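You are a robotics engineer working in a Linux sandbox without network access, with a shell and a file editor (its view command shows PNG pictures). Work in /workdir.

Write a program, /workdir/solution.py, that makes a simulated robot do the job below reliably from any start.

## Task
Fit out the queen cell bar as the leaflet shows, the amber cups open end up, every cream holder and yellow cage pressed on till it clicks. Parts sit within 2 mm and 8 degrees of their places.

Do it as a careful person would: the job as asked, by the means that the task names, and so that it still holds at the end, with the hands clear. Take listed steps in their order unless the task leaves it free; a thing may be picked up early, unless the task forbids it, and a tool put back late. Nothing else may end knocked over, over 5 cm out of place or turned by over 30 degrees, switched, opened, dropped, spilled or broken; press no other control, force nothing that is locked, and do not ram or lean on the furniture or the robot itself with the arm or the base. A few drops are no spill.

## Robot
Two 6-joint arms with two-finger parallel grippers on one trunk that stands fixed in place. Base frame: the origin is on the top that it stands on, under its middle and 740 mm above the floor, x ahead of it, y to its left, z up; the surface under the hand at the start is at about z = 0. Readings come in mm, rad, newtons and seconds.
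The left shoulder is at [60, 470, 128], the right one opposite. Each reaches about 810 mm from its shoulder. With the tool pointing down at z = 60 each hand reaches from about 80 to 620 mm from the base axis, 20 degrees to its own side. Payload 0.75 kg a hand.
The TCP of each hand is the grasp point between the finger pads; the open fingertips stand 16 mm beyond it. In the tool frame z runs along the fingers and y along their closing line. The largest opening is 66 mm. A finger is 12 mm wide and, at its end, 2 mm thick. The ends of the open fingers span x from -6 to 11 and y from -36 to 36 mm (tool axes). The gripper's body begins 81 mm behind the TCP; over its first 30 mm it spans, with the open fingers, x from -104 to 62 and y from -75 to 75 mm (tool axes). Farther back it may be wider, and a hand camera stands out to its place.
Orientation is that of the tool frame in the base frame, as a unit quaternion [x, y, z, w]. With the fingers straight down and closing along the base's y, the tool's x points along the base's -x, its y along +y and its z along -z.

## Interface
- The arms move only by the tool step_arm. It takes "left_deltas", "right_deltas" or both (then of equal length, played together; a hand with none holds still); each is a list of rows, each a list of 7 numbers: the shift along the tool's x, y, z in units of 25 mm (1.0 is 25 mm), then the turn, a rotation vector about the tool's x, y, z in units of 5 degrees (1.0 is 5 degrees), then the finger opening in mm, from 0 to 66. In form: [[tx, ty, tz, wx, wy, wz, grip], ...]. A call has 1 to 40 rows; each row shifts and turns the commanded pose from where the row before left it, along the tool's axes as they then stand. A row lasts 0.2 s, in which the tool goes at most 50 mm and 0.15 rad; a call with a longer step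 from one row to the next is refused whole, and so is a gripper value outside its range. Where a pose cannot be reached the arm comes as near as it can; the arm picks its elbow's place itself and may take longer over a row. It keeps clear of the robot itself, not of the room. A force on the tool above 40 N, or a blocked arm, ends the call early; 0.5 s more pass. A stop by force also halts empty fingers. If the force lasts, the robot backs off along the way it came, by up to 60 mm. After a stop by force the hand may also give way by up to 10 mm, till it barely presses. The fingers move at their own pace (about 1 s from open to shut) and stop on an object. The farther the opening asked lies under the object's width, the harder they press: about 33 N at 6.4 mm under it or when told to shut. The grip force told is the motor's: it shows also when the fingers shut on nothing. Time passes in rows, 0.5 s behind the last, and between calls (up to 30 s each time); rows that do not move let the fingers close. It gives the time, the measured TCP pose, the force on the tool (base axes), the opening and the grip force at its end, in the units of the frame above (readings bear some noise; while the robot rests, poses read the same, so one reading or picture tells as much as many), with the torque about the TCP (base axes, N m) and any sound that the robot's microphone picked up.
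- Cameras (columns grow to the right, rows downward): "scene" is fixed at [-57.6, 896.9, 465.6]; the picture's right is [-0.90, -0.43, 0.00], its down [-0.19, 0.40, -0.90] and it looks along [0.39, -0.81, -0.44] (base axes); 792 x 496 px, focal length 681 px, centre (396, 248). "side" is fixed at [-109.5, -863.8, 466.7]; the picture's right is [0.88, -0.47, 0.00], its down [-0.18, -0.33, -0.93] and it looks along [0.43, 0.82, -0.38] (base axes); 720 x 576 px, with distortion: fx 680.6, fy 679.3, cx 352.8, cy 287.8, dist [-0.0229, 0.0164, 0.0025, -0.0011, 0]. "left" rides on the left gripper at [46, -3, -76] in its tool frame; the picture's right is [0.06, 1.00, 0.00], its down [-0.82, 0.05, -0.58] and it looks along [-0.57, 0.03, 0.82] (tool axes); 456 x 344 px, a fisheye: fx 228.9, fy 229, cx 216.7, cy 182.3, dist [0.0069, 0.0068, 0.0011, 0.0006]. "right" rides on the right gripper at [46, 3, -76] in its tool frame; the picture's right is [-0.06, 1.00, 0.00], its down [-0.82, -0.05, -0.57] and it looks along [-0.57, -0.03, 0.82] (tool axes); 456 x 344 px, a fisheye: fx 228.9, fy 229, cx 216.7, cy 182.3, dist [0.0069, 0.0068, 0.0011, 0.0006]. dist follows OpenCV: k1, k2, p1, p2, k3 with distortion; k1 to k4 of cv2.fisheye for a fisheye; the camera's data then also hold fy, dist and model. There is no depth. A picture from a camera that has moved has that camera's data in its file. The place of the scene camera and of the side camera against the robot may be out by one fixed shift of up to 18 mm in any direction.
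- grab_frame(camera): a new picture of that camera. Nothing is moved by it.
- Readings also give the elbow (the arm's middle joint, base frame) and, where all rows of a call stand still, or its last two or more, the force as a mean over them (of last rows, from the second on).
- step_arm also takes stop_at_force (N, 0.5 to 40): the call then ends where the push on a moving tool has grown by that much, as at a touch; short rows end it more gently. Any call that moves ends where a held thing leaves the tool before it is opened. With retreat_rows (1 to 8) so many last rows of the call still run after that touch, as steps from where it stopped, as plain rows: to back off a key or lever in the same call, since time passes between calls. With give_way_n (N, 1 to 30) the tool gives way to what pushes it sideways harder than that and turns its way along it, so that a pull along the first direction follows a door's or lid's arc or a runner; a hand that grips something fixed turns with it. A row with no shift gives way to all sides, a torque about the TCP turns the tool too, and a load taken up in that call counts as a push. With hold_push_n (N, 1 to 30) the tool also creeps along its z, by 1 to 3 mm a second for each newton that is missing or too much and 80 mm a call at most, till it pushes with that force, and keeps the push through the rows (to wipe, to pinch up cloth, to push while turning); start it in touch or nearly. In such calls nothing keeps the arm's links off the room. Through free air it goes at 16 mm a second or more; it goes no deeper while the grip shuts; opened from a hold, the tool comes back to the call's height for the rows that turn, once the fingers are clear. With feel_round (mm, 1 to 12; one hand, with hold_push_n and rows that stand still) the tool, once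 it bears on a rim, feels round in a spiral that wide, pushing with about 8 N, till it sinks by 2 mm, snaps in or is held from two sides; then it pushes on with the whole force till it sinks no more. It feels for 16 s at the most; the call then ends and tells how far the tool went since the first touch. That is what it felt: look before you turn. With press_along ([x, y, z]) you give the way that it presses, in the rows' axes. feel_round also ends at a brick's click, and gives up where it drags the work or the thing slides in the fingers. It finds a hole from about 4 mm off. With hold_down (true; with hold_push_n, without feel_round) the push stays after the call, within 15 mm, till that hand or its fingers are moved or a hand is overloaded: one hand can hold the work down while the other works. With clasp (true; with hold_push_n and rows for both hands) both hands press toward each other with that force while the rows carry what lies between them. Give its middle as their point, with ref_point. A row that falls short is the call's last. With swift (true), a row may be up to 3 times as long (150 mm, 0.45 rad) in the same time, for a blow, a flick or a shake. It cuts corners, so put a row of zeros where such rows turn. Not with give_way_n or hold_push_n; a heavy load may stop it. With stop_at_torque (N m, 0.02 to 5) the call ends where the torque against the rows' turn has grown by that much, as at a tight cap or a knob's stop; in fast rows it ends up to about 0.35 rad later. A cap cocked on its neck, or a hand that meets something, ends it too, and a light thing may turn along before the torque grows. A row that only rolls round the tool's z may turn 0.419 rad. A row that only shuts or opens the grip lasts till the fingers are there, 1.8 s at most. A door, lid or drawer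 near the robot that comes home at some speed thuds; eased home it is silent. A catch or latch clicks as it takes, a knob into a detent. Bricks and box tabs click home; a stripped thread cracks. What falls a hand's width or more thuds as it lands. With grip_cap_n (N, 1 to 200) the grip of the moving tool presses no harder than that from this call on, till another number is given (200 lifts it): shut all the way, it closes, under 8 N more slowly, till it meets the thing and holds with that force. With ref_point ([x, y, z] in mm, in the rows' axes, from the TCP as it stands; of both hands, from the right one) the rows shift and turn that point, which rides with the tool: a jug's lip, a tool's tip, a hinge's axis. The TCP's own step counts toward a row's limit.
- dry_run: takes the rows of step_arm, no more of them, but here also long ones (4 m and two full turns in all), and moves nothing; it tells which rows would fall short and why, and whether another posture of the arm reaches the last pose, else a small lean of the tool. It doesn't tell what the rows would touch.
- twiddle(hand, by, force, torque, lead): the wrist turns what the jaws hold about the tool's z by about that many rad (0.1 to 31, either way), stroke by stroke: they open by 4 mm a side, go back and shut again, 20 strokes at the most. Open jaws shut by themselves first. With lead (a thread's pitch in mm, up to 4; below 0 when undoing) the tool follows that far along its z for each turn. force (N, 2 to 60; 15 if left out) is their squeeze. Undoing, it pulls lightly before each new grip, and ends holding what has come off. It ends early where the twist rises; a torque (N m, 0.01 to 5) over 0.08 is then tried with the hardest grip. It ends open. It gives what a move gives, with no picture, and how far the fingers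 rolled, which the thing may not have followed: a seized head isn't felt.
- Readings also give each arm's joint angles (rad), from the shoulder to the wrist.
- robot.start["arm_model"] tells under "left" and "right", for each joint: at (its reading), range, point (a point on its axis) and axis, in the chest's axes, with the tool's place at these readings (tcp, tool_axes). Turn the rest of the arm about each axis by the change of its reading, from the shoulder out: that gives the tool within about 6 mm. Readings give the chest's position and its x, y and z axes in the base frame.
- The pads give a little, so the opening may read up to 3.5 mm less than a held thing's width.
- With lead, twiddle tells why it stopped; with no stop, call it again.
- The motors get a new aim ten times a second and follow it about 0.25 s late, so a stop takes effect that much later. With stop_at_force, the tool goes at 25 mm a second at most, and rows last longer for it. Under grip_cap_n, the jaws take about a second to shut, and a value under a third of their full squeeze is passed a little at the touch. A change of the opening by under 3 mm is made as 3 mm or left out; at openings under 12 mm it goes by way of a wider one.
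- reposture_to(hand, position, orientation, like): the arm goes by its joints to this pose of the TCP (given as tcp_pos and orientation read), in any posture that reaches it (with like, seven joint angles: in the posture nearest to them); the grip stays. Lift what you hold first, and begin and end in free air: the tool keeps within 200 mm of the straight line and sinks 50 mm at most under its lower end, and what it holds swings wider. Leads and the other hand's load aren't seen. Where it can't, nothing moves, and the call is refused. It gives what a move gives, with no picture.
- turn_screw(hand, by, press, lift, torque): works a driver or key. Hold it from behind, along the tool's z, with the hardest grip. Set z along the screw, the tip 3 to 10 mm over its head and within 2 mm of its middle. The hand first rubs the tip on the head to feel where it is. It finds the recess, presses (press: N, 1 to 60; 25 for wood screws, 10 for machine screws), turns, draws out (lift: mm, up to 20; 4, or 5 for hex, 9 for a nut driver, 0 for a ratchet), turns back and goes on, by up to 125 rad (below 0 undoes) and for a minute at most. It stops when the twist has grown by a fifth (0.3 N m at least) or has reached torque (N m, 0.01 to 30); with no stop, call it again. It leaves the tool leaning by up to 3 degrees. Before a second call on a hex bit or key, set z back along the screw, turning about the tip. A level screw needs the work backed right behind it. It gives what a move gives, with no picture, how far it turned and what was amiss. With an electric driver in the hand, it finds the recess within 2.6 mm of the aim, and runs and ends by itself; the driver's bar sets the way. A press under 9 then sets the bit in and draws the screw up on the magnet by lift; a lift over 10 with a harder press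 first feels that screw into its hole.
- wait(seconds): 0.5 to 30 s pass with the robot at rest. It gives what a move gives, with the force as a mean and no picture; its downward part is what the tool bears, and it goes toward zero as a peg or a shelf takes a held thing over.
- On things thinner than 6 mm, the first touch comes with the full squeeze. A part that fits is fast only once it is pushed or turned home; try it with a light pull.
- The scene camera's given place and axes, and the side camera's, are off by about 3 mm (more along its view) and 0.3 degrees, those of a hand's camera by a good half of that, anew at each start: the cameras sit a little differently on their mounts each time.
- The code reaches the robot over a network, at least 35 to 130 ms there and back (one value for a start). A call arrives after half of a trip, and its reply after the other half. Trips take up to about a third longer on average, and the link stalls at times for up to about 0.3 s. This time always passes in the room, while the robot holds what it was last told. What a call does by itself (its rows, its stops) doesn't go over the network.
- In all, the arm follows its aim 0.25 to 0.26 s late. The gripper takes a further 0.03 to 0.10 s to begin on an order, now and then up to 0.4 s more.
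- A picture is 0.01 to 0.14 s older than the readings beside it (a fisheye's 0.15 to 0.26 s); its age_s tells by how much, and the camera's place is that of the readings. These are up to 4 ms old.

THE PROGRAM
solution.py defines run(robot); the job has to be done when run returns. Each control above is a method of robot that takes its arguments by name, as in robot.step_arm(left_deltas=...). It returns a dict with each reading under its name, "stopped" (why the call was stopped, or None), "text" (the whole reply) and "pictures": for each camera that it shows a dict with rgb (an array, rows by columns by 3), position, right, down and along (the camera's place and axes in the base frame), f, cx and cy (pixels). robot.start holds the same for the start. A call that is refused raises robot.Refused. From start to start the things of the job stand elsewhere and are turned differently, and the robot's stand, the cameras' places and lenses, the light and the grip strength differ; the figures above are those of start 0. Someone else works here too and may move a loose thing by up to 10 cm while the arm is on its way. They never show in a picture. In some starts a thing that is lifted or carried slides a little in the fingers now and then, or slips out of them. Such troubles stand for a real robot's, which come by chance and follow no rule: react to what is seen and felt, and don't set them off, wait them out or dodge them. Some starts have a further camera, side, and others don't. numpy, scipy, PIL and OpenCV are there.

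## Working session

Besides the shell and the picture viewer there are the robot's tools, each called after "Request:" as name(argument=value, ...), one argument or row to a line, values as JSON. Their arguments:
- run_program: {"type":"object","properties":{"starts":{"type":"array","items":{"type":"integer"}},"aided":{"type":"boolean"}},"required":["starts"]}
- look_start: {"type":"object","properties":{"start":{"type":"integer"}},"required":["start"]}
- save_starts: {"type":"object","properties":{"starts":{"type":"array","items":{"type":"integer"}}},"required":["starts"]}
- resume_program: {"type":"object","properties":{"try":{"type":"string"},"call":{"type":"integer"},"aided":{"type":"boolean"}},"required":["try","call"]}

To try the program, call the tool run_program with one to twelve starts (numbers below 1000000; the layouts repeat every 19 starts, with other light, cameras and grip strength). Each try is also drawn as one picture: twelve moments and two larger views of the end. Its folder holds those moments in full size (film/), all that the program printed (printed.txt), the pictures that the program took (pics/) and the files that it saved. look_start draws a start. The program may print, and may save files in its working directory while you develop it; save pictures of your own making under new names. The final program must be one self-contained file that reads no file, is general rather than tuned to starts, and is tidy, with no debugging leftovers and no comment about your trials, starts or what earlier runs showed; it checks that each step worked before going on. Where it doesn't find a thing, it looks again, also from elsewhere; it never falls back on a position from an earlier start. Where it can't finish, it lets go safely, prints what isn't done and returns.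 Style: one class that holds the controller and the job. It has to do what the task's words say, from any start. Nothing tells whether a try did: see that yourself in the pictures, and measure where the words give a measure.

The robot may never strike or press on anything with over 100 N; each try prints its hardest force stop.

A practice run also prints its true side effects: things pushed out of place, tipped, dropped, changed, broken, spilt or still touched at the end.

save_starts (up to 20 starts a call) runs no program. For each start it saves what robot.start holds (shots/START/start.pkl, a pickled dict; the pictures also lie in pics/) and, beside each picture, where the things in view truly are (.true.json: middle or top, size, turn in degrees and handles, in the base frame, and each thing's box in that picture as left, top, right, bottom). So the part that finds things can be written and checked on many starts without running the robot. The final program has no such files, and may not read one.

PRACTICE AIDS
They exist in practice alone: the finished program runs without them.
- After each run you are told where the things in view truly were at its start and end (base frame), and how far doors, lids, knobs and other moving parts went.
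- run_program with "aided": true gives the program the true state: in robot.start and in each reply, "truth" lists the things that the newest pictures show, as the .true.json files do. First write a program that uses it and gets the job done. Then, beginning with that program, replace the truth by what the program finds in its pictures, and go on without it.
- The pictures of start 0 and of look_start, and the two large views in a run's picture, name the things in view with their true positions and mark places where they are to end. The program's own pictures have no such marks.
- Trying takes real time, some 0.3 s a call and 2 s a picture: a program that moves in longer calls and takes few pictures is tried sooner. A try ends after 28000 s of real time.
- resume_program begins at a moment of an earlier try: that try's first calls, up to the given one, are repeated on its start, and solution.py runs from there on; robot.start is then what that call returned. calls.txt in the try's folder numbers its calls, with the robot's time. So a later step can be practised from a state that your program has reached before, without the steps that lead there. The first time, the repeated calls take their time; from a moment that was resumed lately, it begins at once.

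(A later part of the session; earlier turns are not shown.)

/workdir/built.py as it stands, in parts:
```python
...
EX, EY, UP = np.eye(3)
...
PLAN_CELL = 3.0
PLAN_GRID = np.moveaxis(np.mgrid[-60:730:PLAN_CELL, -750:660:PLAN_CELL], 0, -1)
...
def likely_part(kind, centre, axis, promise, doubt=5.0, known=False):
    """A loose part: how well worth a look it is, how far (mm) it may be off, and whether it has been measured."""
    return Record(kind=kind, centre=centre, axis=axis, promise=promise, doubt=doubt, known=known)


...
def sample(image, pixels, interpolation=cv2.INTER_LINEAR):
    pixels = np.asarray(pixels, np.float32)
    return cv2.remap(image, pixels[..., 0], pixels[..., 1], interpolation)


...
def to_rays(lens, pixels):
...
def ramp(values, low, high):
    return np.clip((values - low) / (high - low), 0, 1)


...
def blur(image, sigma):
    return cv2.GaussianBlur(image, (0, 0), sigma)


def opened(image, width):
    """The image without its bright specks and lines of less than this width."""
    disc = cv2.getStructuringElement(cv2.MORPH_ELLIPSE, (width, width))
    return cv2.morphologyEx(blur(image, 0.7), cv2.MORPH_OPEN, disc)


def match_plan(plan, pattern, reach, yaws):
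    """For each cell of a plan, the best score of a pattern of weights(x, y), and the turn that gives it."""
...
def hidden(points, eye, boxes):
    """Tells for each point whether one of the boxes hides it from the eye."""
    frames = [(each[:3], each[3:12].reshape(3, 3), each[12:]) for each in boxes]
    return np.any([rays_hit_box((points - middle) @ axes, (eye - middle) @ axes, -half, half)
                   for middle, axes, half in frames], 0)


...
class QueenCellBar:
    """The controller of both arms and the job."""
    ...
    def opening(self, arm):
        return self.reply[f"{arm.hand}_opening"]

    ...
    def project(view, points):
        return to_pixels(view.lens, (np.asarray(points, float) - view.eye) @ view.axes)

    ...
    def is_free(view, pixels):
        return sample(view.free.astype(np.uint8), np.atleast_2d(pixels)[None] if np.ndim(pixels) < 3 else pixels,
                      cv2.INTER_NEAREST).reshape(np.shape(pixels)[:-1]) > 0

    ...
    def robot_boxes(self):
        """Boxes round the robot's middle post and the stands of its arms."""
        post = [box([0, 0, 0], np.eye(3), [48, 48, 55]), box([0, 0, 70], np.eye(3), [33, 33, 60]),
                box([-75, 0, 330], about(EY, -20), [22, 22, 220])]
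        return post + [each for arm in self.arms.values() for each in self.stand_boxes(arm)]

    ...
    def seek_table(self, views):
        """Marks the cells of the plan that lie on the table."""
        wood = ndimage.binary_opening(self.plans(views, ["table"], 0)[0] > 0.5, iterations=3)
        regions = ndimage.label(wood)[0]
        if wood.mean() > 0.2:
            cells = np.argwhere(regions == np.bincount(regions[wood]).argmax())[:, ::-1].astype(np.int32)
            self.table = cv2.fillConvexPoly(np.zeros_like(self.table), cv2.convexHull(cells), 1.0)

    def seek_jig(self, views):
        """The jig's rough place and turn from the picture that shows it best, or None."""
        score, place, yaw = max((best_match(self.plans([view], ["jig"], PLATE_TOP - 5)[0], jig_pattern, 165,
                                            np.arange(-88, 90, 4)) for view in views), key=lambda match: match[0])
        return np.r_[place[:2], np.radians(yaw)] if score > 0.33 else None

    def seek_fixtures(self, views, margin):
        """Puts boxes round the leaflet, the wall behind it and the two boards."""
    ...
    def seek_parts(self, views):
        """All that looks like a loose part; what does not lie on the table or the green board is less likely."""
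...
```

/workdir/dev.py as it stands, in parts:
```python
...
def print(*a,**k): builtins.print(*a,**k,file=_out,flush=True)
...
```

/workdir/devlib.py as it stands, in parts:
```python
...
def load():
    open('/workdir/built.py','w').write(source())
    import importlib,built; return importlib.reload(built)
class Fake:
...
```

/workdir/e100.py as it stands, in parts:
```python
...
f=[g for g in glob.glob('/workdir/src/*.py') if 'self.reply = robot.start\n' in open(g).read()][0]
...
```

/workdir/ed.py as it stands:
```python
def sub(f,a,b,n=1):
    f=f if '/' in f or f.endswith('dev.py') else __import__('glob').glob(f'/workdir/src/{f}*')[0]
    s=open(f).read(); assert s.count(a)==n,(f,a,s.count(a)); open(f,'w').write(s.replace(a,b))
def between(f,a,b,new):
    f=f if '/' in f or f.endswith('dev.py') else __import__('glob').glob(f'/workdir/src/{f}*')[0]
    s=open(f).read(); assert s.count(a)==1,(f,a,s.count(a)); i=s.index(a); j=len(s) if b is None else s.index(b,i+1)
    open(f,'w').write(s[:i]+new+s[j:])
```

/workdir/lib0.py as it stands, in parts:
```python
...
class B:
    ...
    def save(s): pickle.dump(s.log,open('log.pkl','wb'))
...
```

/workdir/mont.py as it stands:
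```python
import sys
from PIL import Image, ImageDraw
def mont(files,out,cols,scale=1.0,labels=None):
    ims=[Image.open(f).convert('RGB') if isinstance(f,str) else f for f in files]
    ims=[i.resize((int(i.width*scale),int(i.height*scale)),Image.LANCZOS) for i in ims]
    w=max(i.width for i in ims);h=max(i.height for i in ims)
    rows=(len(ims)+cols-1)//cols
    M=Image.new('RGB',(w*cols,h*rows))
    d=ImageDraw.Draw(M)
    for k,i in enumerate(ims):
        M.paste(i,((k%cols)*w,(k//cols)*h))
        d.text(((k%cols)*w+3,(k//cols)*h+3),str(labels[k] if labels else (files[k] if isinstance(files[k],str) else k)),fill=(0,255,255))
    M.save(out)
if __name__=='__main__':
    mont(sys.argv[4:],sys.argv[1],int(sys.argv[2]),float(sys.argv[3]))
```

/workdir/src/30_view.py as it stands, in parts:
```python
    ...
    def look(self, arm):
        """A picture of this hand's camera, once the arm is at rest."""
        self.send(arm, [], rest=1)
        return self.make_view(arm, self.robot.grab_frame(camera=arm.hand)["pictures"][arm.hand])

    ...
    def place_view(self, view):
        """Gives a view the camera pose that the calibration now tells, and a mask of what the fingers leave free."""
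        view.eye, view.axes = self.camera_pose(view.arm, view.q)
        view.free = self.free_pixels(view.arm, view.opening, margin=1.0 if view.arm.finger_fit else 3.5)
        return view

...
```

```bash
cd /workdir && cat ed.py && cat > e101.py <<'EOF'
from ed import sub, between
between('10_', '# Light wood: lightness', '\n# The parts, in mm', '''# Where the bare table makes up most of what is seen (middle, half size); how far its tones vary; a burnt-out value.
TABLE_MIDDLE, TABLE_HALF = np.array([220.0, 0.0]), np.array([160.0, 520.0])
WOOD_SPREAD = np.array([0.7, 0.13, 0.19])
BURNT = 250
''')
sub('10_', '''def likeness(kind, tones):''', '''def log_tones(colours):
    """Lightness, redness and blueness, as logarithms."""
    red, green, blue = np.moveaxis(np.log(colours + 6), -1, 0)
    return np.stack([green, red - green, blue - green], -1)


def likeness(kind, tones):''')
sub('20_', 'lens=None, table_tones=[],', 'lens=None, wood=None,')
sub('30_', '''        view = self.place_view(Record(arm=arm, lens=arm.lens, q=q, image=image, opening=self.opening(arm)))
        view.tones = self.tones(view)
        return view
''', '''        return self.place_view(Record(arm=arm, lens=arm.lens, q=q, image=image, opening=self.opening(arm)))
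''')
sub('30_', '''"""Gives a view the camera pose that the calibration now tells, and a mask of what the fingers leave free."""''',
 '''"""Gives a view its camera pose and tones as now calibrated, and a mask of what the fingers leave free."""''')
between('30_', '''margin=1.0 if view.arm.finger_fit else 3.5)''', '''        levels = np.arange(-0.2''', '''margin=1.0 if view.arm.finger_fit else 3.5)
        view.tones = None if view.arm.wood is None else self.tones(view)
        return view

    @staticmethod
    def wood_tones(views):
        """The tones that the table has for a camera, whatever its colour cast; burnt-out pixels tell no colour."""
        colours = []
        for view in views:
            rays = view.lens.rays[view.free] @ view.axes.T
            spots = view.eye[:2] + rays[:, :2] * view.eye[2] / np.maximum(-rays[:, 2:], 0.6)
            ahead = (rays[:, 2] < -0.6) & (np.abs(spots - TABLE_MIDDLE) < TABLE_HALF).all(1)
            colours.append(blur(view.image, 0.6)[view.free][ahead])
        colours = np.concatenate(colours)
        tones, peaks = log_tones(colours), colours.max(1)
        light = peaks > 0.75 * np.median(peaks)
        return np.r_[np.median(tones[light, 0]), np.median(tones[light & (peaks < BURNT - 5), 1:], 0)]

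    @staticmethod
    def tones(view):
        """Each pixel's lightness against the table's, and its redness and blueness against those of wood as light."""
        image = blur(view.image, 0.6)
        tones = log_tones(image) - view.arm.wood.astype(np.float32)
        light, red, blue = np.moveaxis(tones, -1, 0)
        # A burnt-out green or red is made up from the blue, as it would be on wood or on something cream.
        burnt_red, burnt_green, burnt_blue = np.moveaxis(image > BURNT, -1, 0)
        tones += (blue * (burnt_green & ~burnt_blue & (blue > 0) & (blue < 0.2)))[..., None] * [1, -1, -1]
        red[burnt_red] = np.maximum(red, -1.2 * np.maximum(blue, 0))[burnt_red]
        wood = view.free & (view.lens.rays @ view.axes[2] < -0.6) & (np.abs(tones) < WOOD_SPREAD).all(-1)
        even = cv2.morphologyEx(blur(light, 1.0), cv2.MORPH_GRADIENT, np.ones((5, 5))) < 0.06
        plain = tones[cv2.erode((wood & even).astype(np.uint8), np.ones((7, 7))) > 0]
''')
sub('60_', '''                    views.append(self.look(arm))
        return views
''', '''                    views.append(self.look(arm))
            arm.wood = self.wood_tones([view for view in views if view.arm is arm])
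        return [self.place_view(view) for view in views]
''')
sub('90_', '''        for view in views:
            self.place_view(view)
''', '')
EOF
python3 e101.py && sed -n 28,75p src/30_view.py
```

```text
def sub(f,a,b,n=1):
    f=f if '/' in f or f.endswith('dev.py') else __import__('glob').glob(f'/workdir/src/{f}*')[0]
    s=open(f).read(); assert s.count(a)==n,(f,a,s.count(a)); open(f,'w').write(s.replace(a,b))
def between(f,a,b,new):
    f=f if '/' in f or f.endswith('dev.py') else __import__('glob').glob(f'/workdir/src/{f}*')[0]
    s=open(f).read(); assert s.count(a)==1,(f,a,s.count(a)); i=s.index(a); j=len(s) if b is None else s.index(b,i+1)
    open(f,'w').write(s[:i]+new+s[j:])

    def camera_pose(self, arm, q, calibration=None):
        tcp, hand_axes = self.pose(arm, q, calibration)
        place, axes = self.mount(arm, calibration)
        return tcp + hand_axes @ place, hand_axes @ axes

    def place_view(self, view):
        """Gives a view its camera pose and tones as now calibrated, and a mask of what the fingers leave free."""
        view.eye, view.axes = self.camera_pose(view.arm, view.q)
        view.free = self.free_pixels(view.arm, view.opening, margin=1.0 if view.arm.finger_fit else 3.5)
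        view.tones = None if view.arm.wood is None else self.tones(view)
        return view

    @staticmethod
    def wood_tones(views):
        """The tones that the table has for a camera, whatever its colour cast; burnt-out pixels tell no colour."""
        colours = []
        for view in views:
            rays = view.lens.rays[view.free] @ view.axes.T
            spots = view.eye[:2] + rays[:, :2] * view.eye[2] / np.maximum(-rays[:, 2:], 0.6)
            ahead = (rays[:, 2] < -0.6) & (np.abs(spots - TABLE_MIDDLE) < TABLE_HALF).all(1)
            colours.append(blur(view.image, 0.6)[view.free][ahead])
        colours = np.concatenate(colours)
        tones, peaks = log_tones(colours), colours.max(1)
        light = peaks > 0.75 * np.median(peaks)
        return np.r_[np.median(tones[light, 0]), np.median(tones[light & (peaks < BURNT - 5), 1:], 0)]

    @staticmethod
    def tones(view):
        """Each pixel's lightness against the table's, and its redness and blueness against those of wood as light."""
        image = blur(view.image, 0.6)
        tones = log_tones(image) - view.arm.wood.astype(np.float32)
        light, red, blue = np.moveaxis(tones, -1, 0)
        # A burnt-out green or red is made up from the blue, as it would be on wood or on something cream.
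        burnt_red, burnt_green, burnt_blue = np.moveaxis(image > BURNT, -1, 0)
        tones += (blue * (burnt_green & ~burnt_blue & (blue > 0) & (blue < 0.2)))[..., None] * [1, -1, -1]
        red[burnt_red] = np.maximum(red, -1.2 * np.maximum(blue, 0))[burnt_red]
        wood = view.free & (view.lens.rays @ view.axes[2] < -0.6) & (np.abs(tones) < WOOD_SPREAD).all(-1)
        even = cv2.morphologyEx(blur(light, 1.0), cv2.MORPH_GRADIENT, np.ones((5, 5))) < 0.06
        plain = tones[cv2.erode((wood & even).astype(np.uint8), np.ones((7, 7))) > 0]
        levels = np.arange(-0.2, 0.5, 0.04)
        bands = [plain[np.abs(plain[:, 0] - level) < 0.03] for level in levels]
        curve = np.array([[-0.3, 0, 0]] + [np.median(band, 0) for band in bands if len(band) > 300])
        for channel in (1, 2):
            tones[..., channel] -= np.interp(tones[..., 0], curve[:, 0], curve[:, channel])
        return tones

    def free_pixels(self, arm, opening, margin):
```

```bash
cd /workdir && cat > ovlib.py <<'EOF'
from devlib import *
import cv2
KN={'cream cup holder':'holder','amber cell cup':'cup','yellow roller cage':'cage'}
VAR={'orig':(None,(1,1,1)),'r255':(255,(1,1,1)),'r290':(290,(1,1,1)),'r335':(335,(1,1,1)),'cool':(None,(0.78,1,1.15)),'warm':(280,(1.08,1,0.92)),'dark':(125,(1,1,1))}
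def gains(images,var):
    target,cast=VAR[var]
    if target is None: return np.array(cast,np.float32)
    R=np.median([np.percentile(im[20:130,120:340,0],65) for im in images])
    return (np.array(cast)/cast[0]*target/R).astype(np.float32)
def load_ov(M,run,var='orig'):
    L=pickle.load(open(f'/workdir/ov/{run}.pkl','rb'))
    J=M.QueenCellBar(Fake(L['start'])); J.jig=L['jig']; V=[]
    for h,a in J.arms.items():
        a.lens=Record(**L['lens'][h]); a.lens.rays=M.to_rays(a.lens,np.moveaxis(np.indices((344,456))[::-1],0,-1))
        a.calibration=L['cal'][h].copy(); a.finger_fit=True
        E=[e for e in L['views'] if e['hand']==h]
        ims=[(e['image'] if e['image'].ndim==3 else cv2.imdecode(e['image'],1)).astype(np.float32) for e in E]
        g=gains(ims,var)
        vs=[J.place_view(Record(arm=a,lens=a.lens,q=e['q'],image=np.minimum(im*g,254),opening=e['opening'],e=e)) for e,im in zip(E,ims)]
        if hasattr(J,'wood_tones'):
            a.wood=J.wood_tones(vs); vs=[J.place_view(v) for v in vs]
        else:
            for _ in range(2):
                for v in vs: v.tones=J.tones(v)
        V+=vs
    return J,V,L
def runs(): return sorted(os.path.basename(f)[:-4] for f in glob.glob('/workdir/ov/*.pkl'))
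def rate(P,L,k):
    tr=[np.array(t['centre']) for t in L['truth'] if KN.get(t['name'])==k]
    ps=[p for p in P if p.kind==k]
    ok=[min(np.linalg.norm((p.centre-c)[:2]) for c in tr)<18 for p in ps]
    weak=min([p.promise for p,o in zip(ps,ok) if o][:4]) if sum(ok)>=4 else 0
    fs=[p for p,o in zip(ps,ok) if not o]
    return weak,(fs[0].promise if fs else 0),(fs[0].centre[:2] if fs else (0,0)),sum(p.promise>weak for p in fs) if weak else 99
EOF
cat > t69.py <<'EOF'
from ovlib import *
import multiprocessing as mp
M=load() if os.environ.get('OLD') is None else __import__('clean')
cv2.setNumThreads(1)
def one(a):
    run,var=a
    J,V,L=load_ov(M,run,var)
    out={}
    if os.environ.get('FULL'):
        j=J.seek_jig(V); out['jig']=999 if j is None else np.linalg.norm((j-L['jig'])[:2])
    J.seek_table(V); out['table']=J.table.mean()
    if os.environ.get('FULL'):
        J.seek_fixtures(V,2.0)
        for k,b in L['fixtures'].items(): out[k]=np.linalg.norm(J.fixtures[k][0][:3]-b[0][:3]) if k in J.fixtures else 999
    else: J.fixtures=L['fixtures']
    P=J.seek_parts(V)
    for k in M.KINDS: out[k]=rate(P,L,k)
    return out
R=runs()[::int(os.environ.get('STEP',1))]
for var in sys.argv[1:]:
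    with mp.Pool(2) as p: O=p.map(one,[(r,var) for r in R])
    print('==',var,'table min %.2f'%min(o['table'] for o in O),*['%s %s'%(k,[(r[9:],int(o[k])) for r,o in zip(R,O) if o.get(k,0)>15]) for k in ('jig','white','green','brown') if os.environ.get('FULL')])
    for k in M.KINDS:
        a=np.array([o[k][:2] for o in O])
        print('  ',k,'weak',np.sort(a[:,0])[:5],'med %.2f'%np.median(a[:,0]),'false',np.sort(a[:,1])[::-1][:4],'med %.2f'%np.median(a[:,1]),'inv',' '.join('%s:%d'%(r[9:],o[k][3]) for r,o in zip(R,O) if o[k][3])[:150])
EOF
export OMP_NUM_THREADS=1 OPENBLAS_NUM_THREADS=1; time OLD=1 STEP=2 python3 t69.py orig r255 r290;  time STEP=2 python3 t69.py orig r255 r290 r335 cool
```

```text
== orig table min 0.80
   holder weak [0.35 0.4  0.45 0.5  0.52] med 0.58 false [0.3  0.3  0.26 0.24] med 0.16 inv 
   cup weak [0.17 0.19 0.23 0.27 0.27] med 0.36 false [0.2  0.18 0.17 0.16] med 0.12 inv 
   cage weak [0.3  0.36 0.41 0.42 0.43] med 0.48 false [0.14 0.13 0.12 0.12] med 0.12 inv 
== r255 table min 0.79
   holder weak [0.13 0.17 0.21 0.21 0.26] med 0.35 false [0.46 0.45 0.43 0.42] med 0.33 inv 12:1 6:2 10:1 17:8 9:1 38:4 44:2 49:1 58:1 61:1 47:2 51:8
   cup weak [0.16 0.2  0.23 0.24 0.27] med 0.36 false [0.2  0.19 0.17 0.17] med 0.13 inv 
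   cage weak [0.3  0.36 0.41 0.43 0.43] med 0.49 false [0.13 0.13 0.12 0.12] med 0.12 inv 
== r290 table min 0.60
   holder weak [0. 0. 0. 0. 0.] med 0.00 false [0.46 0.43 0.4  0.4 ] med 0.32 inv 12:99 4:99 6:99 8:99 10:99 14:99 17:99 2:99 9:99 23:99 25:99 27:99 31:99 35:6 38:99 40:7 42:99 44:99 49:99 58:99 61:99 47:99 51:99 53:99 55:99 57:99 6
   cup weak [0.   0.06 0.09 0.11 0.11] med 0.17 false [0.22 0.2  0.17 0.17] med 0.13 inv 12:99 4:2 17:1 2:6 27:5 47:4 55:8 57:1
   cage weak [0.18 0.34 0.41 0.41 0.42] med 0.46 false [0.13 0.12 0.12 0.12] med 0.11 inv 
== orig table min 0.80
   holder weak [0.37 0.4  0.46 0.48 0.51] med 0.58 false [0.33 0.3  0.28 0.28] med 0.17 inv 
   cup weak [0.17 0.18 0.24 0.27 0.28] med 0.36 false [0.2  0.19 0.18 0.17] med 0.13 inv 
   cage weak [0.3  0.36 0.41 0.42 0.42] med 0.48 false [0.14 0.13 0.12 0.12] med 0.11 inv 
== r255 table min 0.80
   holder weak [0.37 0.41 0.43 0.47 0.49] med 0.55 false [0.38 0.31 0.28 0.28] med 0.20 inv 
   cup weak [0.18 0.18 0.24 0.27 0.27] med 0.35 false [0.2  0.19 0.19 0.18] med 0.13 inv 
   cage weak [0.29 0.36 0.41 0.43 0.43] med 0.48 false [0.13 0.13 0.12 0.12] med 0.12 inv 
== r290 table min 0.75
   holder weak [0.15 0.22 0.22 0.23 0.24] med 0.33 false [0.55 0.51 0.5  0.46] med 0.29 inv 4:4 25:2 38:4 42:1 49:1 58:3 61:1 47:3 51:1 53:1 55:2
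   cup weak [0.17 0.19 0.25 0.27 0.27] med 0.35 false [0.21 0.2  0.19 0.19] med 0.13 inv 
   cage weak [0.29 0.36 0.41 0.41 0.43] med 0.46 false [0.13 0.12 0.12 0.12] med 0.11 inv 
== r335 table min 0.50
   holder weak [0. 0. 0. 0. 0.] med 0.00 false [0.47 0.45 0.44 0.41] med 0.34 inv 12:99 4:99 6:99 8:99 10:3 14:99 17:99 2:4 9:99 23:99 25:99 27:99 31:4 35:5 38:99 40:1 42:99 44:99 49:99 58:99 61:4 47:99 51:99 53:99 55:99 57:99 62:99
   cup weak [0.   0.15 0.16 0.17 0.18] med 0.28 false [0.17 0.16 0.15 0.14] med 0.11 inv 17:99
   cage weak [0.   0.   0.09 0.33 0.33] med 0.40 false [0.38 0.14 0.12 0.12] med 0.10 inv 4:99 14:99 47:5
== cool table min 0.79
   holder weak [0.33 0.41 0.47 0.52 0.52] med 0.56 false [0.35 0.3  0.3  0.28] med 0.19 inv 
   cup weak [0.16 0.2  0.23 0.26 0.27] med 0.36 false [0.2  0.18 0.18 0.17] med 0.13 inv 
   cage weak [0.3  0.37 0.41 0.43 0.43] med 0.49 false [0.14 0.14 0.12 0.12] med 0.12 inv 
real	1m31.089s
user	2m42.190s
sys	0m1.963s

real	2m34.954s
user	4m31.280s
sys	0m5.283s
```

```bash
cd /workdir && cat > t70.py <<'EOF'
from ovlib import *
M=load(); from built import *
def disc(w): return cv2.getStructuringElement(cv2.MORPH_ELLIPSE,(w,w))
def speck(t,w=9):
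    l=np.ascontiguousarray(t[...,0]); return cv2.morphologyEx(l,cv2.MORPH_CLOSE,disc(w))-cv2.morphologyEx(l,cv2.MORPH_OPEN,disc(w))
rows=[]
for run,var,i in [(runs()[int(a.split(',')[0])],a.split(',')[1],int(a.split(',')[2])) for a in sys.argv[1:]]:
    J,V,L=load_ov(M,run,var); v=V[i]
    s=speck(v.tones)
    rows.append(np.concatenate([v.image,np.dstack([np.clip(s*600,0,255)]*3),np.dstack([likeness('far holder',v.tones)*255,opened(ramp(s,.08,.2),5)*255,likeness('far cup',v.tones)*255])],1)[:200])
Image.fromarray(np.concatenate(rows,0).astype(np.uint8)).save('v/a.png')
EOF
python3 t70.py 2,orig,3 2,r335,3 10,orig,4 10,r335,4 20,r290,3 30,r335,4
```

```text
(no output)
```

View /workdir/v/a.png

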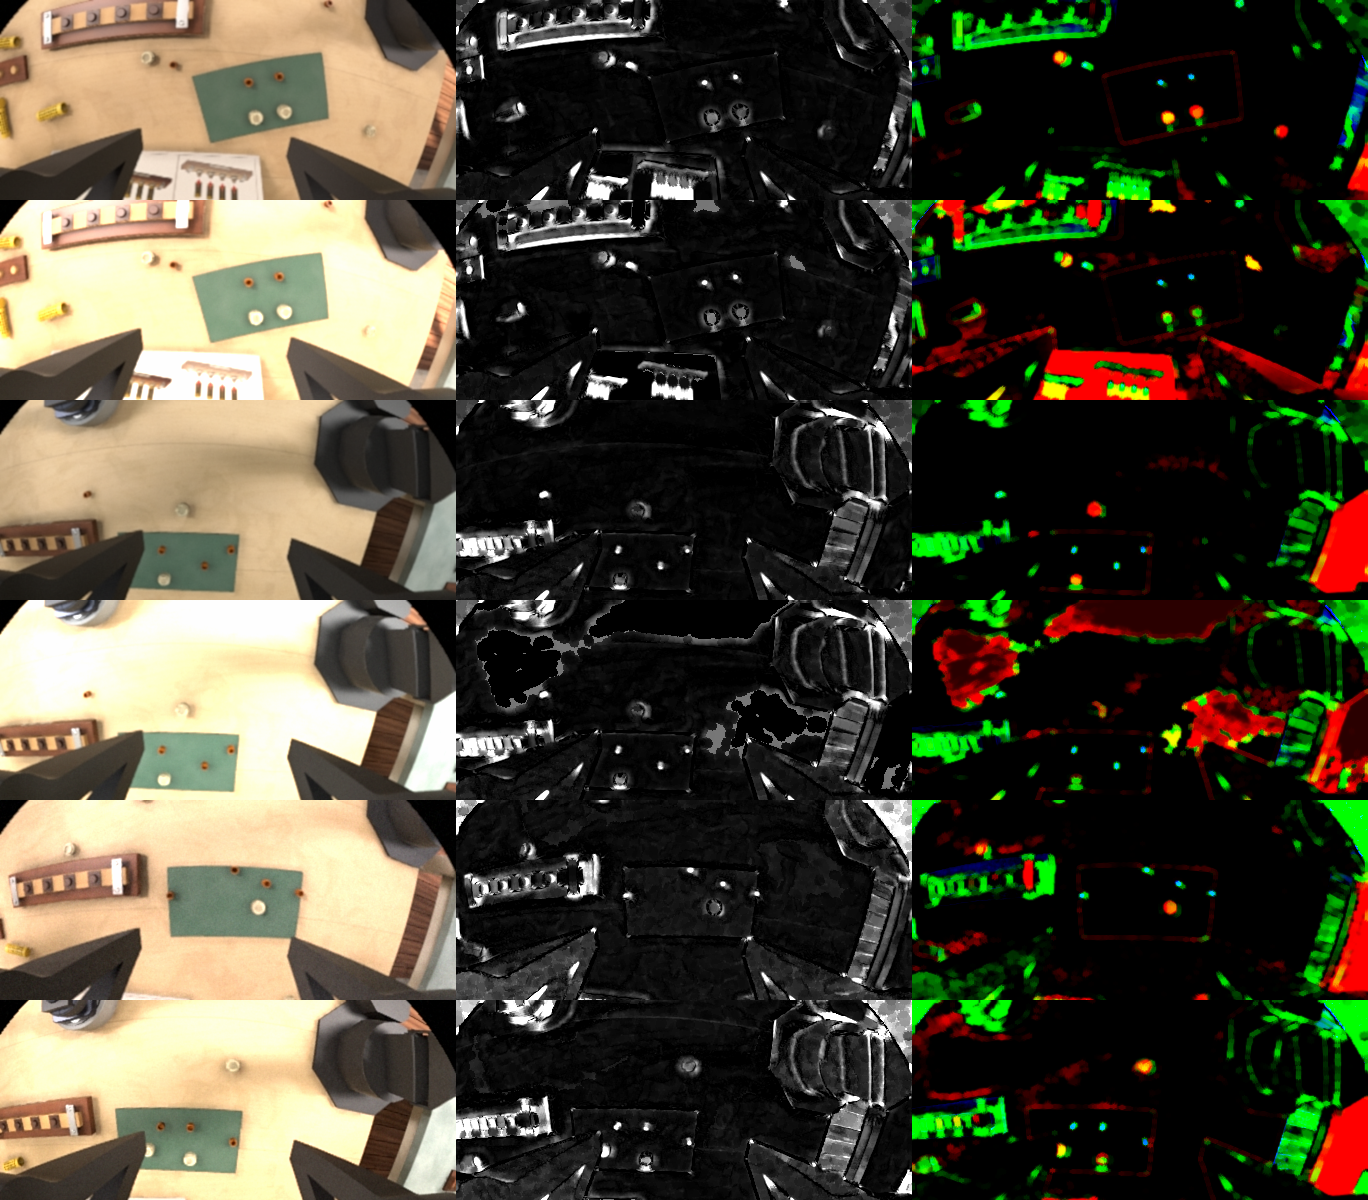

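```bash
cd /workdir && cat > e102.py <<'EOF'
from ed import sub, between
between('30_', '''        # A burnt-out green or red is made up''', '''        wood = view.free & (view.lens''', '''        # A burnt-out green is made up from the blue as it would be on wood, a burnt-out red as on something cream.
        burnt_red, burnt_green, burnt_blue = np.moveaxis(image > BURNT, -1, 0)
        light += np.maximum(blue, 0) * burnt_green
        blue[burnt_green & ~burnt_blue & (blue > 0) & (blue < 0.2)] = 0
        red[burnt_red] = np.maximum(red, np.where(burnt_green, -0.6, -1.2) * np.maximum(blue, 0))[burnt_red]
''')
EOF
python3 e102.py; cat > t71.py <<'EOF'
from ovlib import *
import multiprocessing as mp, functools
M=load(); from built import *
cv2.setNumThreads(1)
def disc(w): return cv2.getStructuringElement(cv2.MORPH_ELLIPSE,(w,w))
def mo(l,op,w): return cv2.morphologyEx(np.ascontiguousarray(l),op,disc(w))
exec(open('var71.py').read())
def one(a):
    run,var=a
    J,V,L=load_ov(M,run,var); J.seek_table(V); J.fixtures=L['fixtures']
    screens=J.robot_boxes()+J.fixtures.get('white',[])
    points=np.dstack([PLAN_GRID,np.full(PLAN_GRID.shape[:2],10)]); tot=0; W=0.02
    for v in V:
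        px=J.project(v,points); seen=J.is_free(v,px); seen[seen]=~hidden(points[seen],v.eye,screens)
        w=seen*(400/np.linalg.norm(points-v.eye,axis=-1))**6
        F=feats(v.tones); names=list(F)
        tot=tot+w*np.array([sample(f.astype(np.float32),px) for f in [likeness(k,v.tones) for k in ('cage','table','green')]+list(F.values())]); W=W+w
    P=(tot/W*J.table).astype(np.float32)
    setting=0.3+0.7*ramp(blur(np.minimum(P[:3].sum(0),1),20/PLAN_CELL),0.3,0.65); out={}
    for n,plan in zip(names,P[3:]):
        s,_=match_plan(plan,functools.partial(slab_pattern,11,11,9),30,[0]); s*=setting; ps=[]
        for _ in range(12):
            c=np.unravel_index(s.argmax(),s.shape)
            if s[c]<0.03: break
            ps.append(likely_part('holder',np.r_[PLAN_GRID[c],10],UP,s[c])); s[(np.abs(PLAN_GRID-PLAN_GRID[c])<11*1.4+4).all(-1)]=0
        out[n]=rate(ps,L,'holder')
    return out
R=runs()[::int(os.environ.get('STEP',1))]
for var in sys.argv[1:]:
    with mp.Pool(2) as p: O=p.map(one,[(r,var) for r in R])
    print('==',var)
    for k in O[0]:
        a=np.array([o[k][:2] for o in O]); inv=[(r,o[k]) for r,o in zip(R,O) if o[k][3]]
        print('  %-6s'%k,'weak',np.sort(a[:,0])[:3],'med %.2f'%np.median(a[:,0]),'false',np.sort(a[:,1])[::-1][:3],'med %.2f'%np.median(a[:,1]),'ratio %.2f'%np.median(a[:,0]/(a[:,1]+.01)),'inv',len(inv),'lost',sum(o[3]==99 for r,o in inv),
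              ' '.join('%s:%d@%d,%d'%(r[9:],o[3],*o[2]) for r,o in inv)[:int(os.environ.get('W',0))])
EOF
cat > var71.py <<'EOF'
def feats(t):
    light,red,blue=np.moveaxis(t,-1,0)
    col=likeness('far holder',t)
    other=np.maximum(np.maximum(ramp(red,0.07,0.15),ramp(blue,-0.25,-0.4)),ramp(light,-1.0,-1.3))
    clean=1-cv2.dilate(blur(other,0.7),disc(13))
    up,dn=mo(light,cv2.MORPH_TOPHAT,9),mo(light,cv2.MORPH_BLACKHAT,9)
    s=ramp(blur(up+dn,1.5),0.05,0.13)
    so=ramp(opened(up+dn,5),0.04,0.12)
    b=ramp(np.minimum(blur(up,2),blur(dn,2)),0.015,0.05)
    return dict(A=col,S=s*clean,So=so*clean,Sb=b*clean,B=.5*col+.5*s*clean,Bo=.5*col+.5*so*clean,Bb=.5*col+.5*b*clean,C=s*(.35*clean+.65*col))
EOF
export OMP_NUM_THREADS=1 OPENBLAS_NUM_THREADS=1; time STEP=2 python3 t71.py orig r290 r335
```

```text
== orig
  A      weak [0.37 0.4  0.46] med 0.58 false [0.33 0.3  0.28] med 0.17 ratio 3.05 inv 0 lost 0 
  S      weak [0.13 0.16 0.19] med 0.27 false [0.36 0.3  0.3 ] med 0.25 ratio 1.06 inv 8 lost 0 
  So     weak [0.   0.11 0.17] med 0.25 false [0.31 0.31 0.29] med 0.24 ratio 1.01 inv 11 lost 1 
  Sb     weak [0.24 0.25 0.25] med 0.33 false [0.24 0.21 0.19] med 0.12 ratio 2.54 inv 0 lost 0 
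  B      weak [0.32 0.34 0.36] med 0.40 false [0.2  0.2  0.15] med 0.12 ratio 2.99 inv 0 lost 0 
  Bo     weak [0.3  0.35 0.37] med 0.41 false [0.2  0.16 0.15] med 0.12 ratio 3.07 inv 0 lost 0 
  Bb     weak [0.36 0.4  0.4 ] med 0.46 false [0.18 0.17 0.15] med 0.10 ratio 4.41 inv 0 lost 0 
  C      weak [0.26 0.31 0.33] med 0.42 false [0.2  0.19 0.18] med 0.10 ratio 3.90 inv 0 lost 0 
== r290
  A      weak [0.   0.14 0.18] med 0.31 false [0.46 0.35 0.31] med 0.23 ratio 1.44 inv 8 lost 1 
  S      weak [0.   0.17 0.18] med 0.27 false [0.3  0.29 0.29] med 0.24 ratio 1.08 inv 8 lost 1 
  So     weak [0.   0.   0.17] med 0.24 false [0.33 0.31 0.31] med 0.26 ratio 1.02 inv 12 lost 2 
  Sb     weak [0.25 0.25 0.26] med 0.33 false [0.32 0.25 0.22] med 0.17 ratio 1.83 inv 0 lost 0 
  B      weak [0.21 0.22 0.24] med 0.31 false [0.23 0.22 0.19] med 0.13 ratio 2.19 inv 0 lost 0 
  Bo     weak [0.22 0.23 0.24] med 0.31 false [0.23 0.18 0.17] med 0.13 ratio 2.12 inv 0 lost 0 
  Bb     weak [0.26 0.29 0.29] med 0.38 false [0.22 0.17 0.16] med 0.12 ratio 2.88 inv 0 lost 0 
  C      weak [0.2  0.22 0.22] med 0.31 false [0.22 0.2  0.16] med 0.10 ratio 2.70 inv 0 lost 0 
== r335
  A      weak [0. 0. 0.] med 0.00 false [0.44 0.41 0.38] med 0.32 ratio 0.00 inv 27 lost 25 
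  S      weak [0.   0.14 0.16] med 0.27 false [0.42 0.31 0.3 ] med 0.24 ratio 1.14 inv 10 lost 1 
  So     weak [0.   0.   0.12] med 0.25 false [0.43 0.31 0.29] med 0.23 ratio 1.07 inv 9 lost 2 
  Sb     weak [0.08 0.2  0.2 ] med 0.32 false [0.36 0.27 0.21] med 0.13 ratio 2.14 inv 2 lost 0 
  B      weak [0. 0. 0.] med 0.17 false [0.25 0.25 0.24] med 0.20 ratio 0.81 inv 17 lost 3 
  Bo     weak [0. 0. 0.] med 0.16 false [0.25 0.24 0.24] med 0.19 ratio 0.77 inv 19 lost 5 
  Bb     weak [0. 0. 0.] med 0.20 false [0.22 0.21 0.19] med 0.17 ratio 1.16 inv 7 lost 4 
  C      weak [0.   0.   0.05] med 0.16 false [0.23 0.22 0.21] med 0.18 ratio 0.89 inv 14 lost 2 
real	1m31.911s
user	2m40.963s
sys	0m3.404s
```

```bash
cd /workdir && cat > var71.py <<'EOF'
def feats(t):
    light,red,blue=np.moveaxis(t,-1,0)
    col=likeness('far holder',t)
    other=np.maximum(np.maximum(ramp(red,0.07,0.15),ramp(blue,-0.25,-0.4)),ramp(light,-1.0,-1.3))
    clean=1-cv2.dilate(blur(other,0.7),disc(13))
    clean2=1-cv2.dilate(blur(np.maximum(ramp(red,0.07,0.15),ramp(blue,-0.25,-0.4)),0.7),disc(9))
    up,dn=mo(light,cv2.MORPH_TOPHAT,9),mo(light,cv2.MORPH_BLACKHAT,9)
    m=np.minimum(blur(up,2),blur(dn,2)); b=ramp(m,0.015,0.05)
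    # linear band-pass instead of the hats
    hp=light-cv2.medianBlur(np.clip(light*80+190,0,255).astype(np.uint8),11).astype(np.float32)/80+190/80
    return dict(Sb=b*clean,Sb2=b*clean2,D=b*clean*(.6+.4*col),E=b*(.5*clean+.5*col),E2=b*(.5*clean2+.5*col),E3=b*(.65*clean+.35*col),F=.75*b*clean+.25*col,G=ramp(m,0.01,0.04)*(.5*clean+.5*col))
EOF
export OMP_NUM_THREADS=1 OPENBLAS_NUM_THREADS=1; time W=70 python3 t71.py orig r290 r335 dark
```

```text
== orig
  Sb     weak [0.18 0.19 0.2 ] med 0.32 false [0.27 0.24 0.23] med 0.12 ratio 2.40 inv 2 lost 0 7:1@474,582 24:2@453,573
  Sb2    weak [0.18 0.2  0.24] med 0.32 false [0.28 0.25 0.24] med 0.13 ratio 2.19 inv 2 lost 0 7:1@471,585 24:1@450,573
  D      weak [0.18 0.19 0.21] med 0.34 false [0.16 0.15 0.14] med 0.07 ratio 3.98 inv 0 lost 0 
  E      weak [0.18 0.19 0.23] med 0.34 false [0.14 0.13 0.12] med 0.06 ratio 4.78 inv 0 lost 0 
  E2     weak [0.18 0.19 0.23] med 0.35 false [0.14 0.14 0.14] med 0.07 ratio 4.30 inv 0 lost 0 
  E3     weak [0.18 0.19 0.24] med 0.34 false [0.18 0.15 0.15] med 0.08 ratio 3.72 inv 0 lost 0 
  F      weak [0.26 0.27 0.28] med 0.38 false [0.2  0.18 0.16] med 0.09 ratio 3.73 inv 0 lost 0 
  G      weak [0.24 0.24 0.26] med 0.37 false [0.18 0.15 0.15] med 0.09 ratio 3.82 inv 0 lost 0 
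== r290
  Sb     weak [0.18 0.19 0.25] med 0.33 false [0.34 0.32 0.25] med 0.18 ratio 1.83 inv 3 lost 0 7:1@561,-363 24:3@453,573 59:2@96,-609
  Sb2    weak [0.18 0.24 0.25] med 0.34 false [0.34 0.33 0.26] med 0.18 ratio 1.85 inv 3 lost 0 7:2@561,-363 9:1@105,-690 59:2@96,-609
  D      weak [0.18 0.2  0.21] med 0.31 false [0.24 0.19 0.17] med 0.10 ratio 2.98 inv 0 lost 0 
  E      weak [0.18 0.2  0.2 ] med 0.31 false [0.22 0.16 0.15] med 0.09 ratio 3.26 inv 0 lost 0 
  E2     weak [0.18 0.2  0.2 ] med 0.31 false [0.22 0.16 0.15] med 0.09 ratio 2.96 inv 0 lost 0 
  E3     weak [0.18 0.22 0.22] med 0.31 false [0.25 0.21 0.18] med 0.11 ratio 2.66 inv 0 lost 0 
  F      weak [0.25 0.26 0.28] med 0.36 false [0.24 0.22 0.2 ] med 0.13 ratio 2.90 inv 0 lost 0 
  G      weak [0.22 0.23 0.24] med 0.32 false [0.21 0.2  0.18] med 0.12 ratio 2.40 inv 0 lost 0 
== r335
  Sb     weak [0.08 0.2  0.2 ] med 0.32 false [0.36 0.27 0.21] med 0.14 ratio 2.12 inv 2 lost 0 4:1@156,630 49:4@474,-267
  Sb2    weak [0.08 0.2  0.2 ] med 0.32 false [0.29 0.27 0.24] med 0.15 ratio 1.90 inv 1 lost 0 49:5@528,636
  D      weak [0.05 0.12 0.13] med 0.23 false [0.22 0.16 0.16] med 0.11 ratio 1.88 inv 2 lost 0 4:1@156,630 49:3@474,-267
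  E      weak [0.05 0.11 0.11] med 0.20 false [0.17 0.15 0.15] med 0.09 ratio 1.84 inv 1 lost 0 49:3@474,-267
  E2     weak [0.05 0.11 0.11] med 0.20 false [0.19 0.17 0.17] med 0.10 ratio 1.85 inv 2 lost 0 31:1@126,375 49:5@528,636
  E3     weak [0.06 0.13 0.14] med 0.24 false [0.23 0.18 0.16] med 0.11 ratio 1.89 inv 2 lost 0 4:1@156,630 49:4@474,-267
  F      weak [0.   0.11 0.14] med 0.28 false [0.26 0.21 0.18] med 0.12 ratio 1.98 inv 2 lost 1 4:1@156,630 49:99@474,-267
  G      weak [0.   0.09 0.1 ] med 0.20 false [0.21 0.19 0.19] med 0.12 ratio 1.54 inv 6 lost 1 23:1@555,216 31:4@33,-102 32:1@531,-213 38:2@507,-138 49:99@474,-267 6
== dark
  Sb     weak [0.12 0.17 0.18] med 0.32 false [0.29 0.24 0.2 ] med 0.12 ratio 2.56 inv 3 lost 0 7:1@474,582 11:1@555,645 24:3@453,573
  Sb2    weak [0.16 0.17 0.18] med 0.32 false [0.3  0.26 0.24] med 0.12 ratio 2.28 inv 3 lost 0 7:1@471,585 11:1@555,645 24:1@450,573
  D      weak [0.09 0.16 0.17] med 0.34 false [0.18 0.16 0.14] med 0.07 ratio 4.09 inv 1 lost 0 24:1@453,573
  E      weak [0.09 0.16 0.17] med 0.34 false [0.15 0.15 0.12] med 0.06 ratio 4.88 inv 1 lost 0 24:1@453,573
  E2     weak [0.12 0.16 0.17] med 0.34 false [0.15 0.15 0.13] med 0.06 ratio 4.47 inv 1 lost 0 24:1@450,573
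  E3     weak [0.1  0.16 0.17] med 0.34 false [0.19 0.16 0.16] med 0.08 ratio 3.79 inv 1 lost 0 24:2@453,573
  F      weak [0.13 0.18 0.25] med 0.38 false [0.22 0.17 0.15] med 0.09 ratio 3.84 inv 1 lost 0 24:1@453,573
  G      weak [0.09 0.16 0.22] med 0.37 false [0.17 0.16 0.14] med 0.09 ratio 3.88 inv 2 lost 0 11:1@543,-735 24:1@453,573
real	3m59.860s
user	7m22.076s
sys	0m9.296s
```

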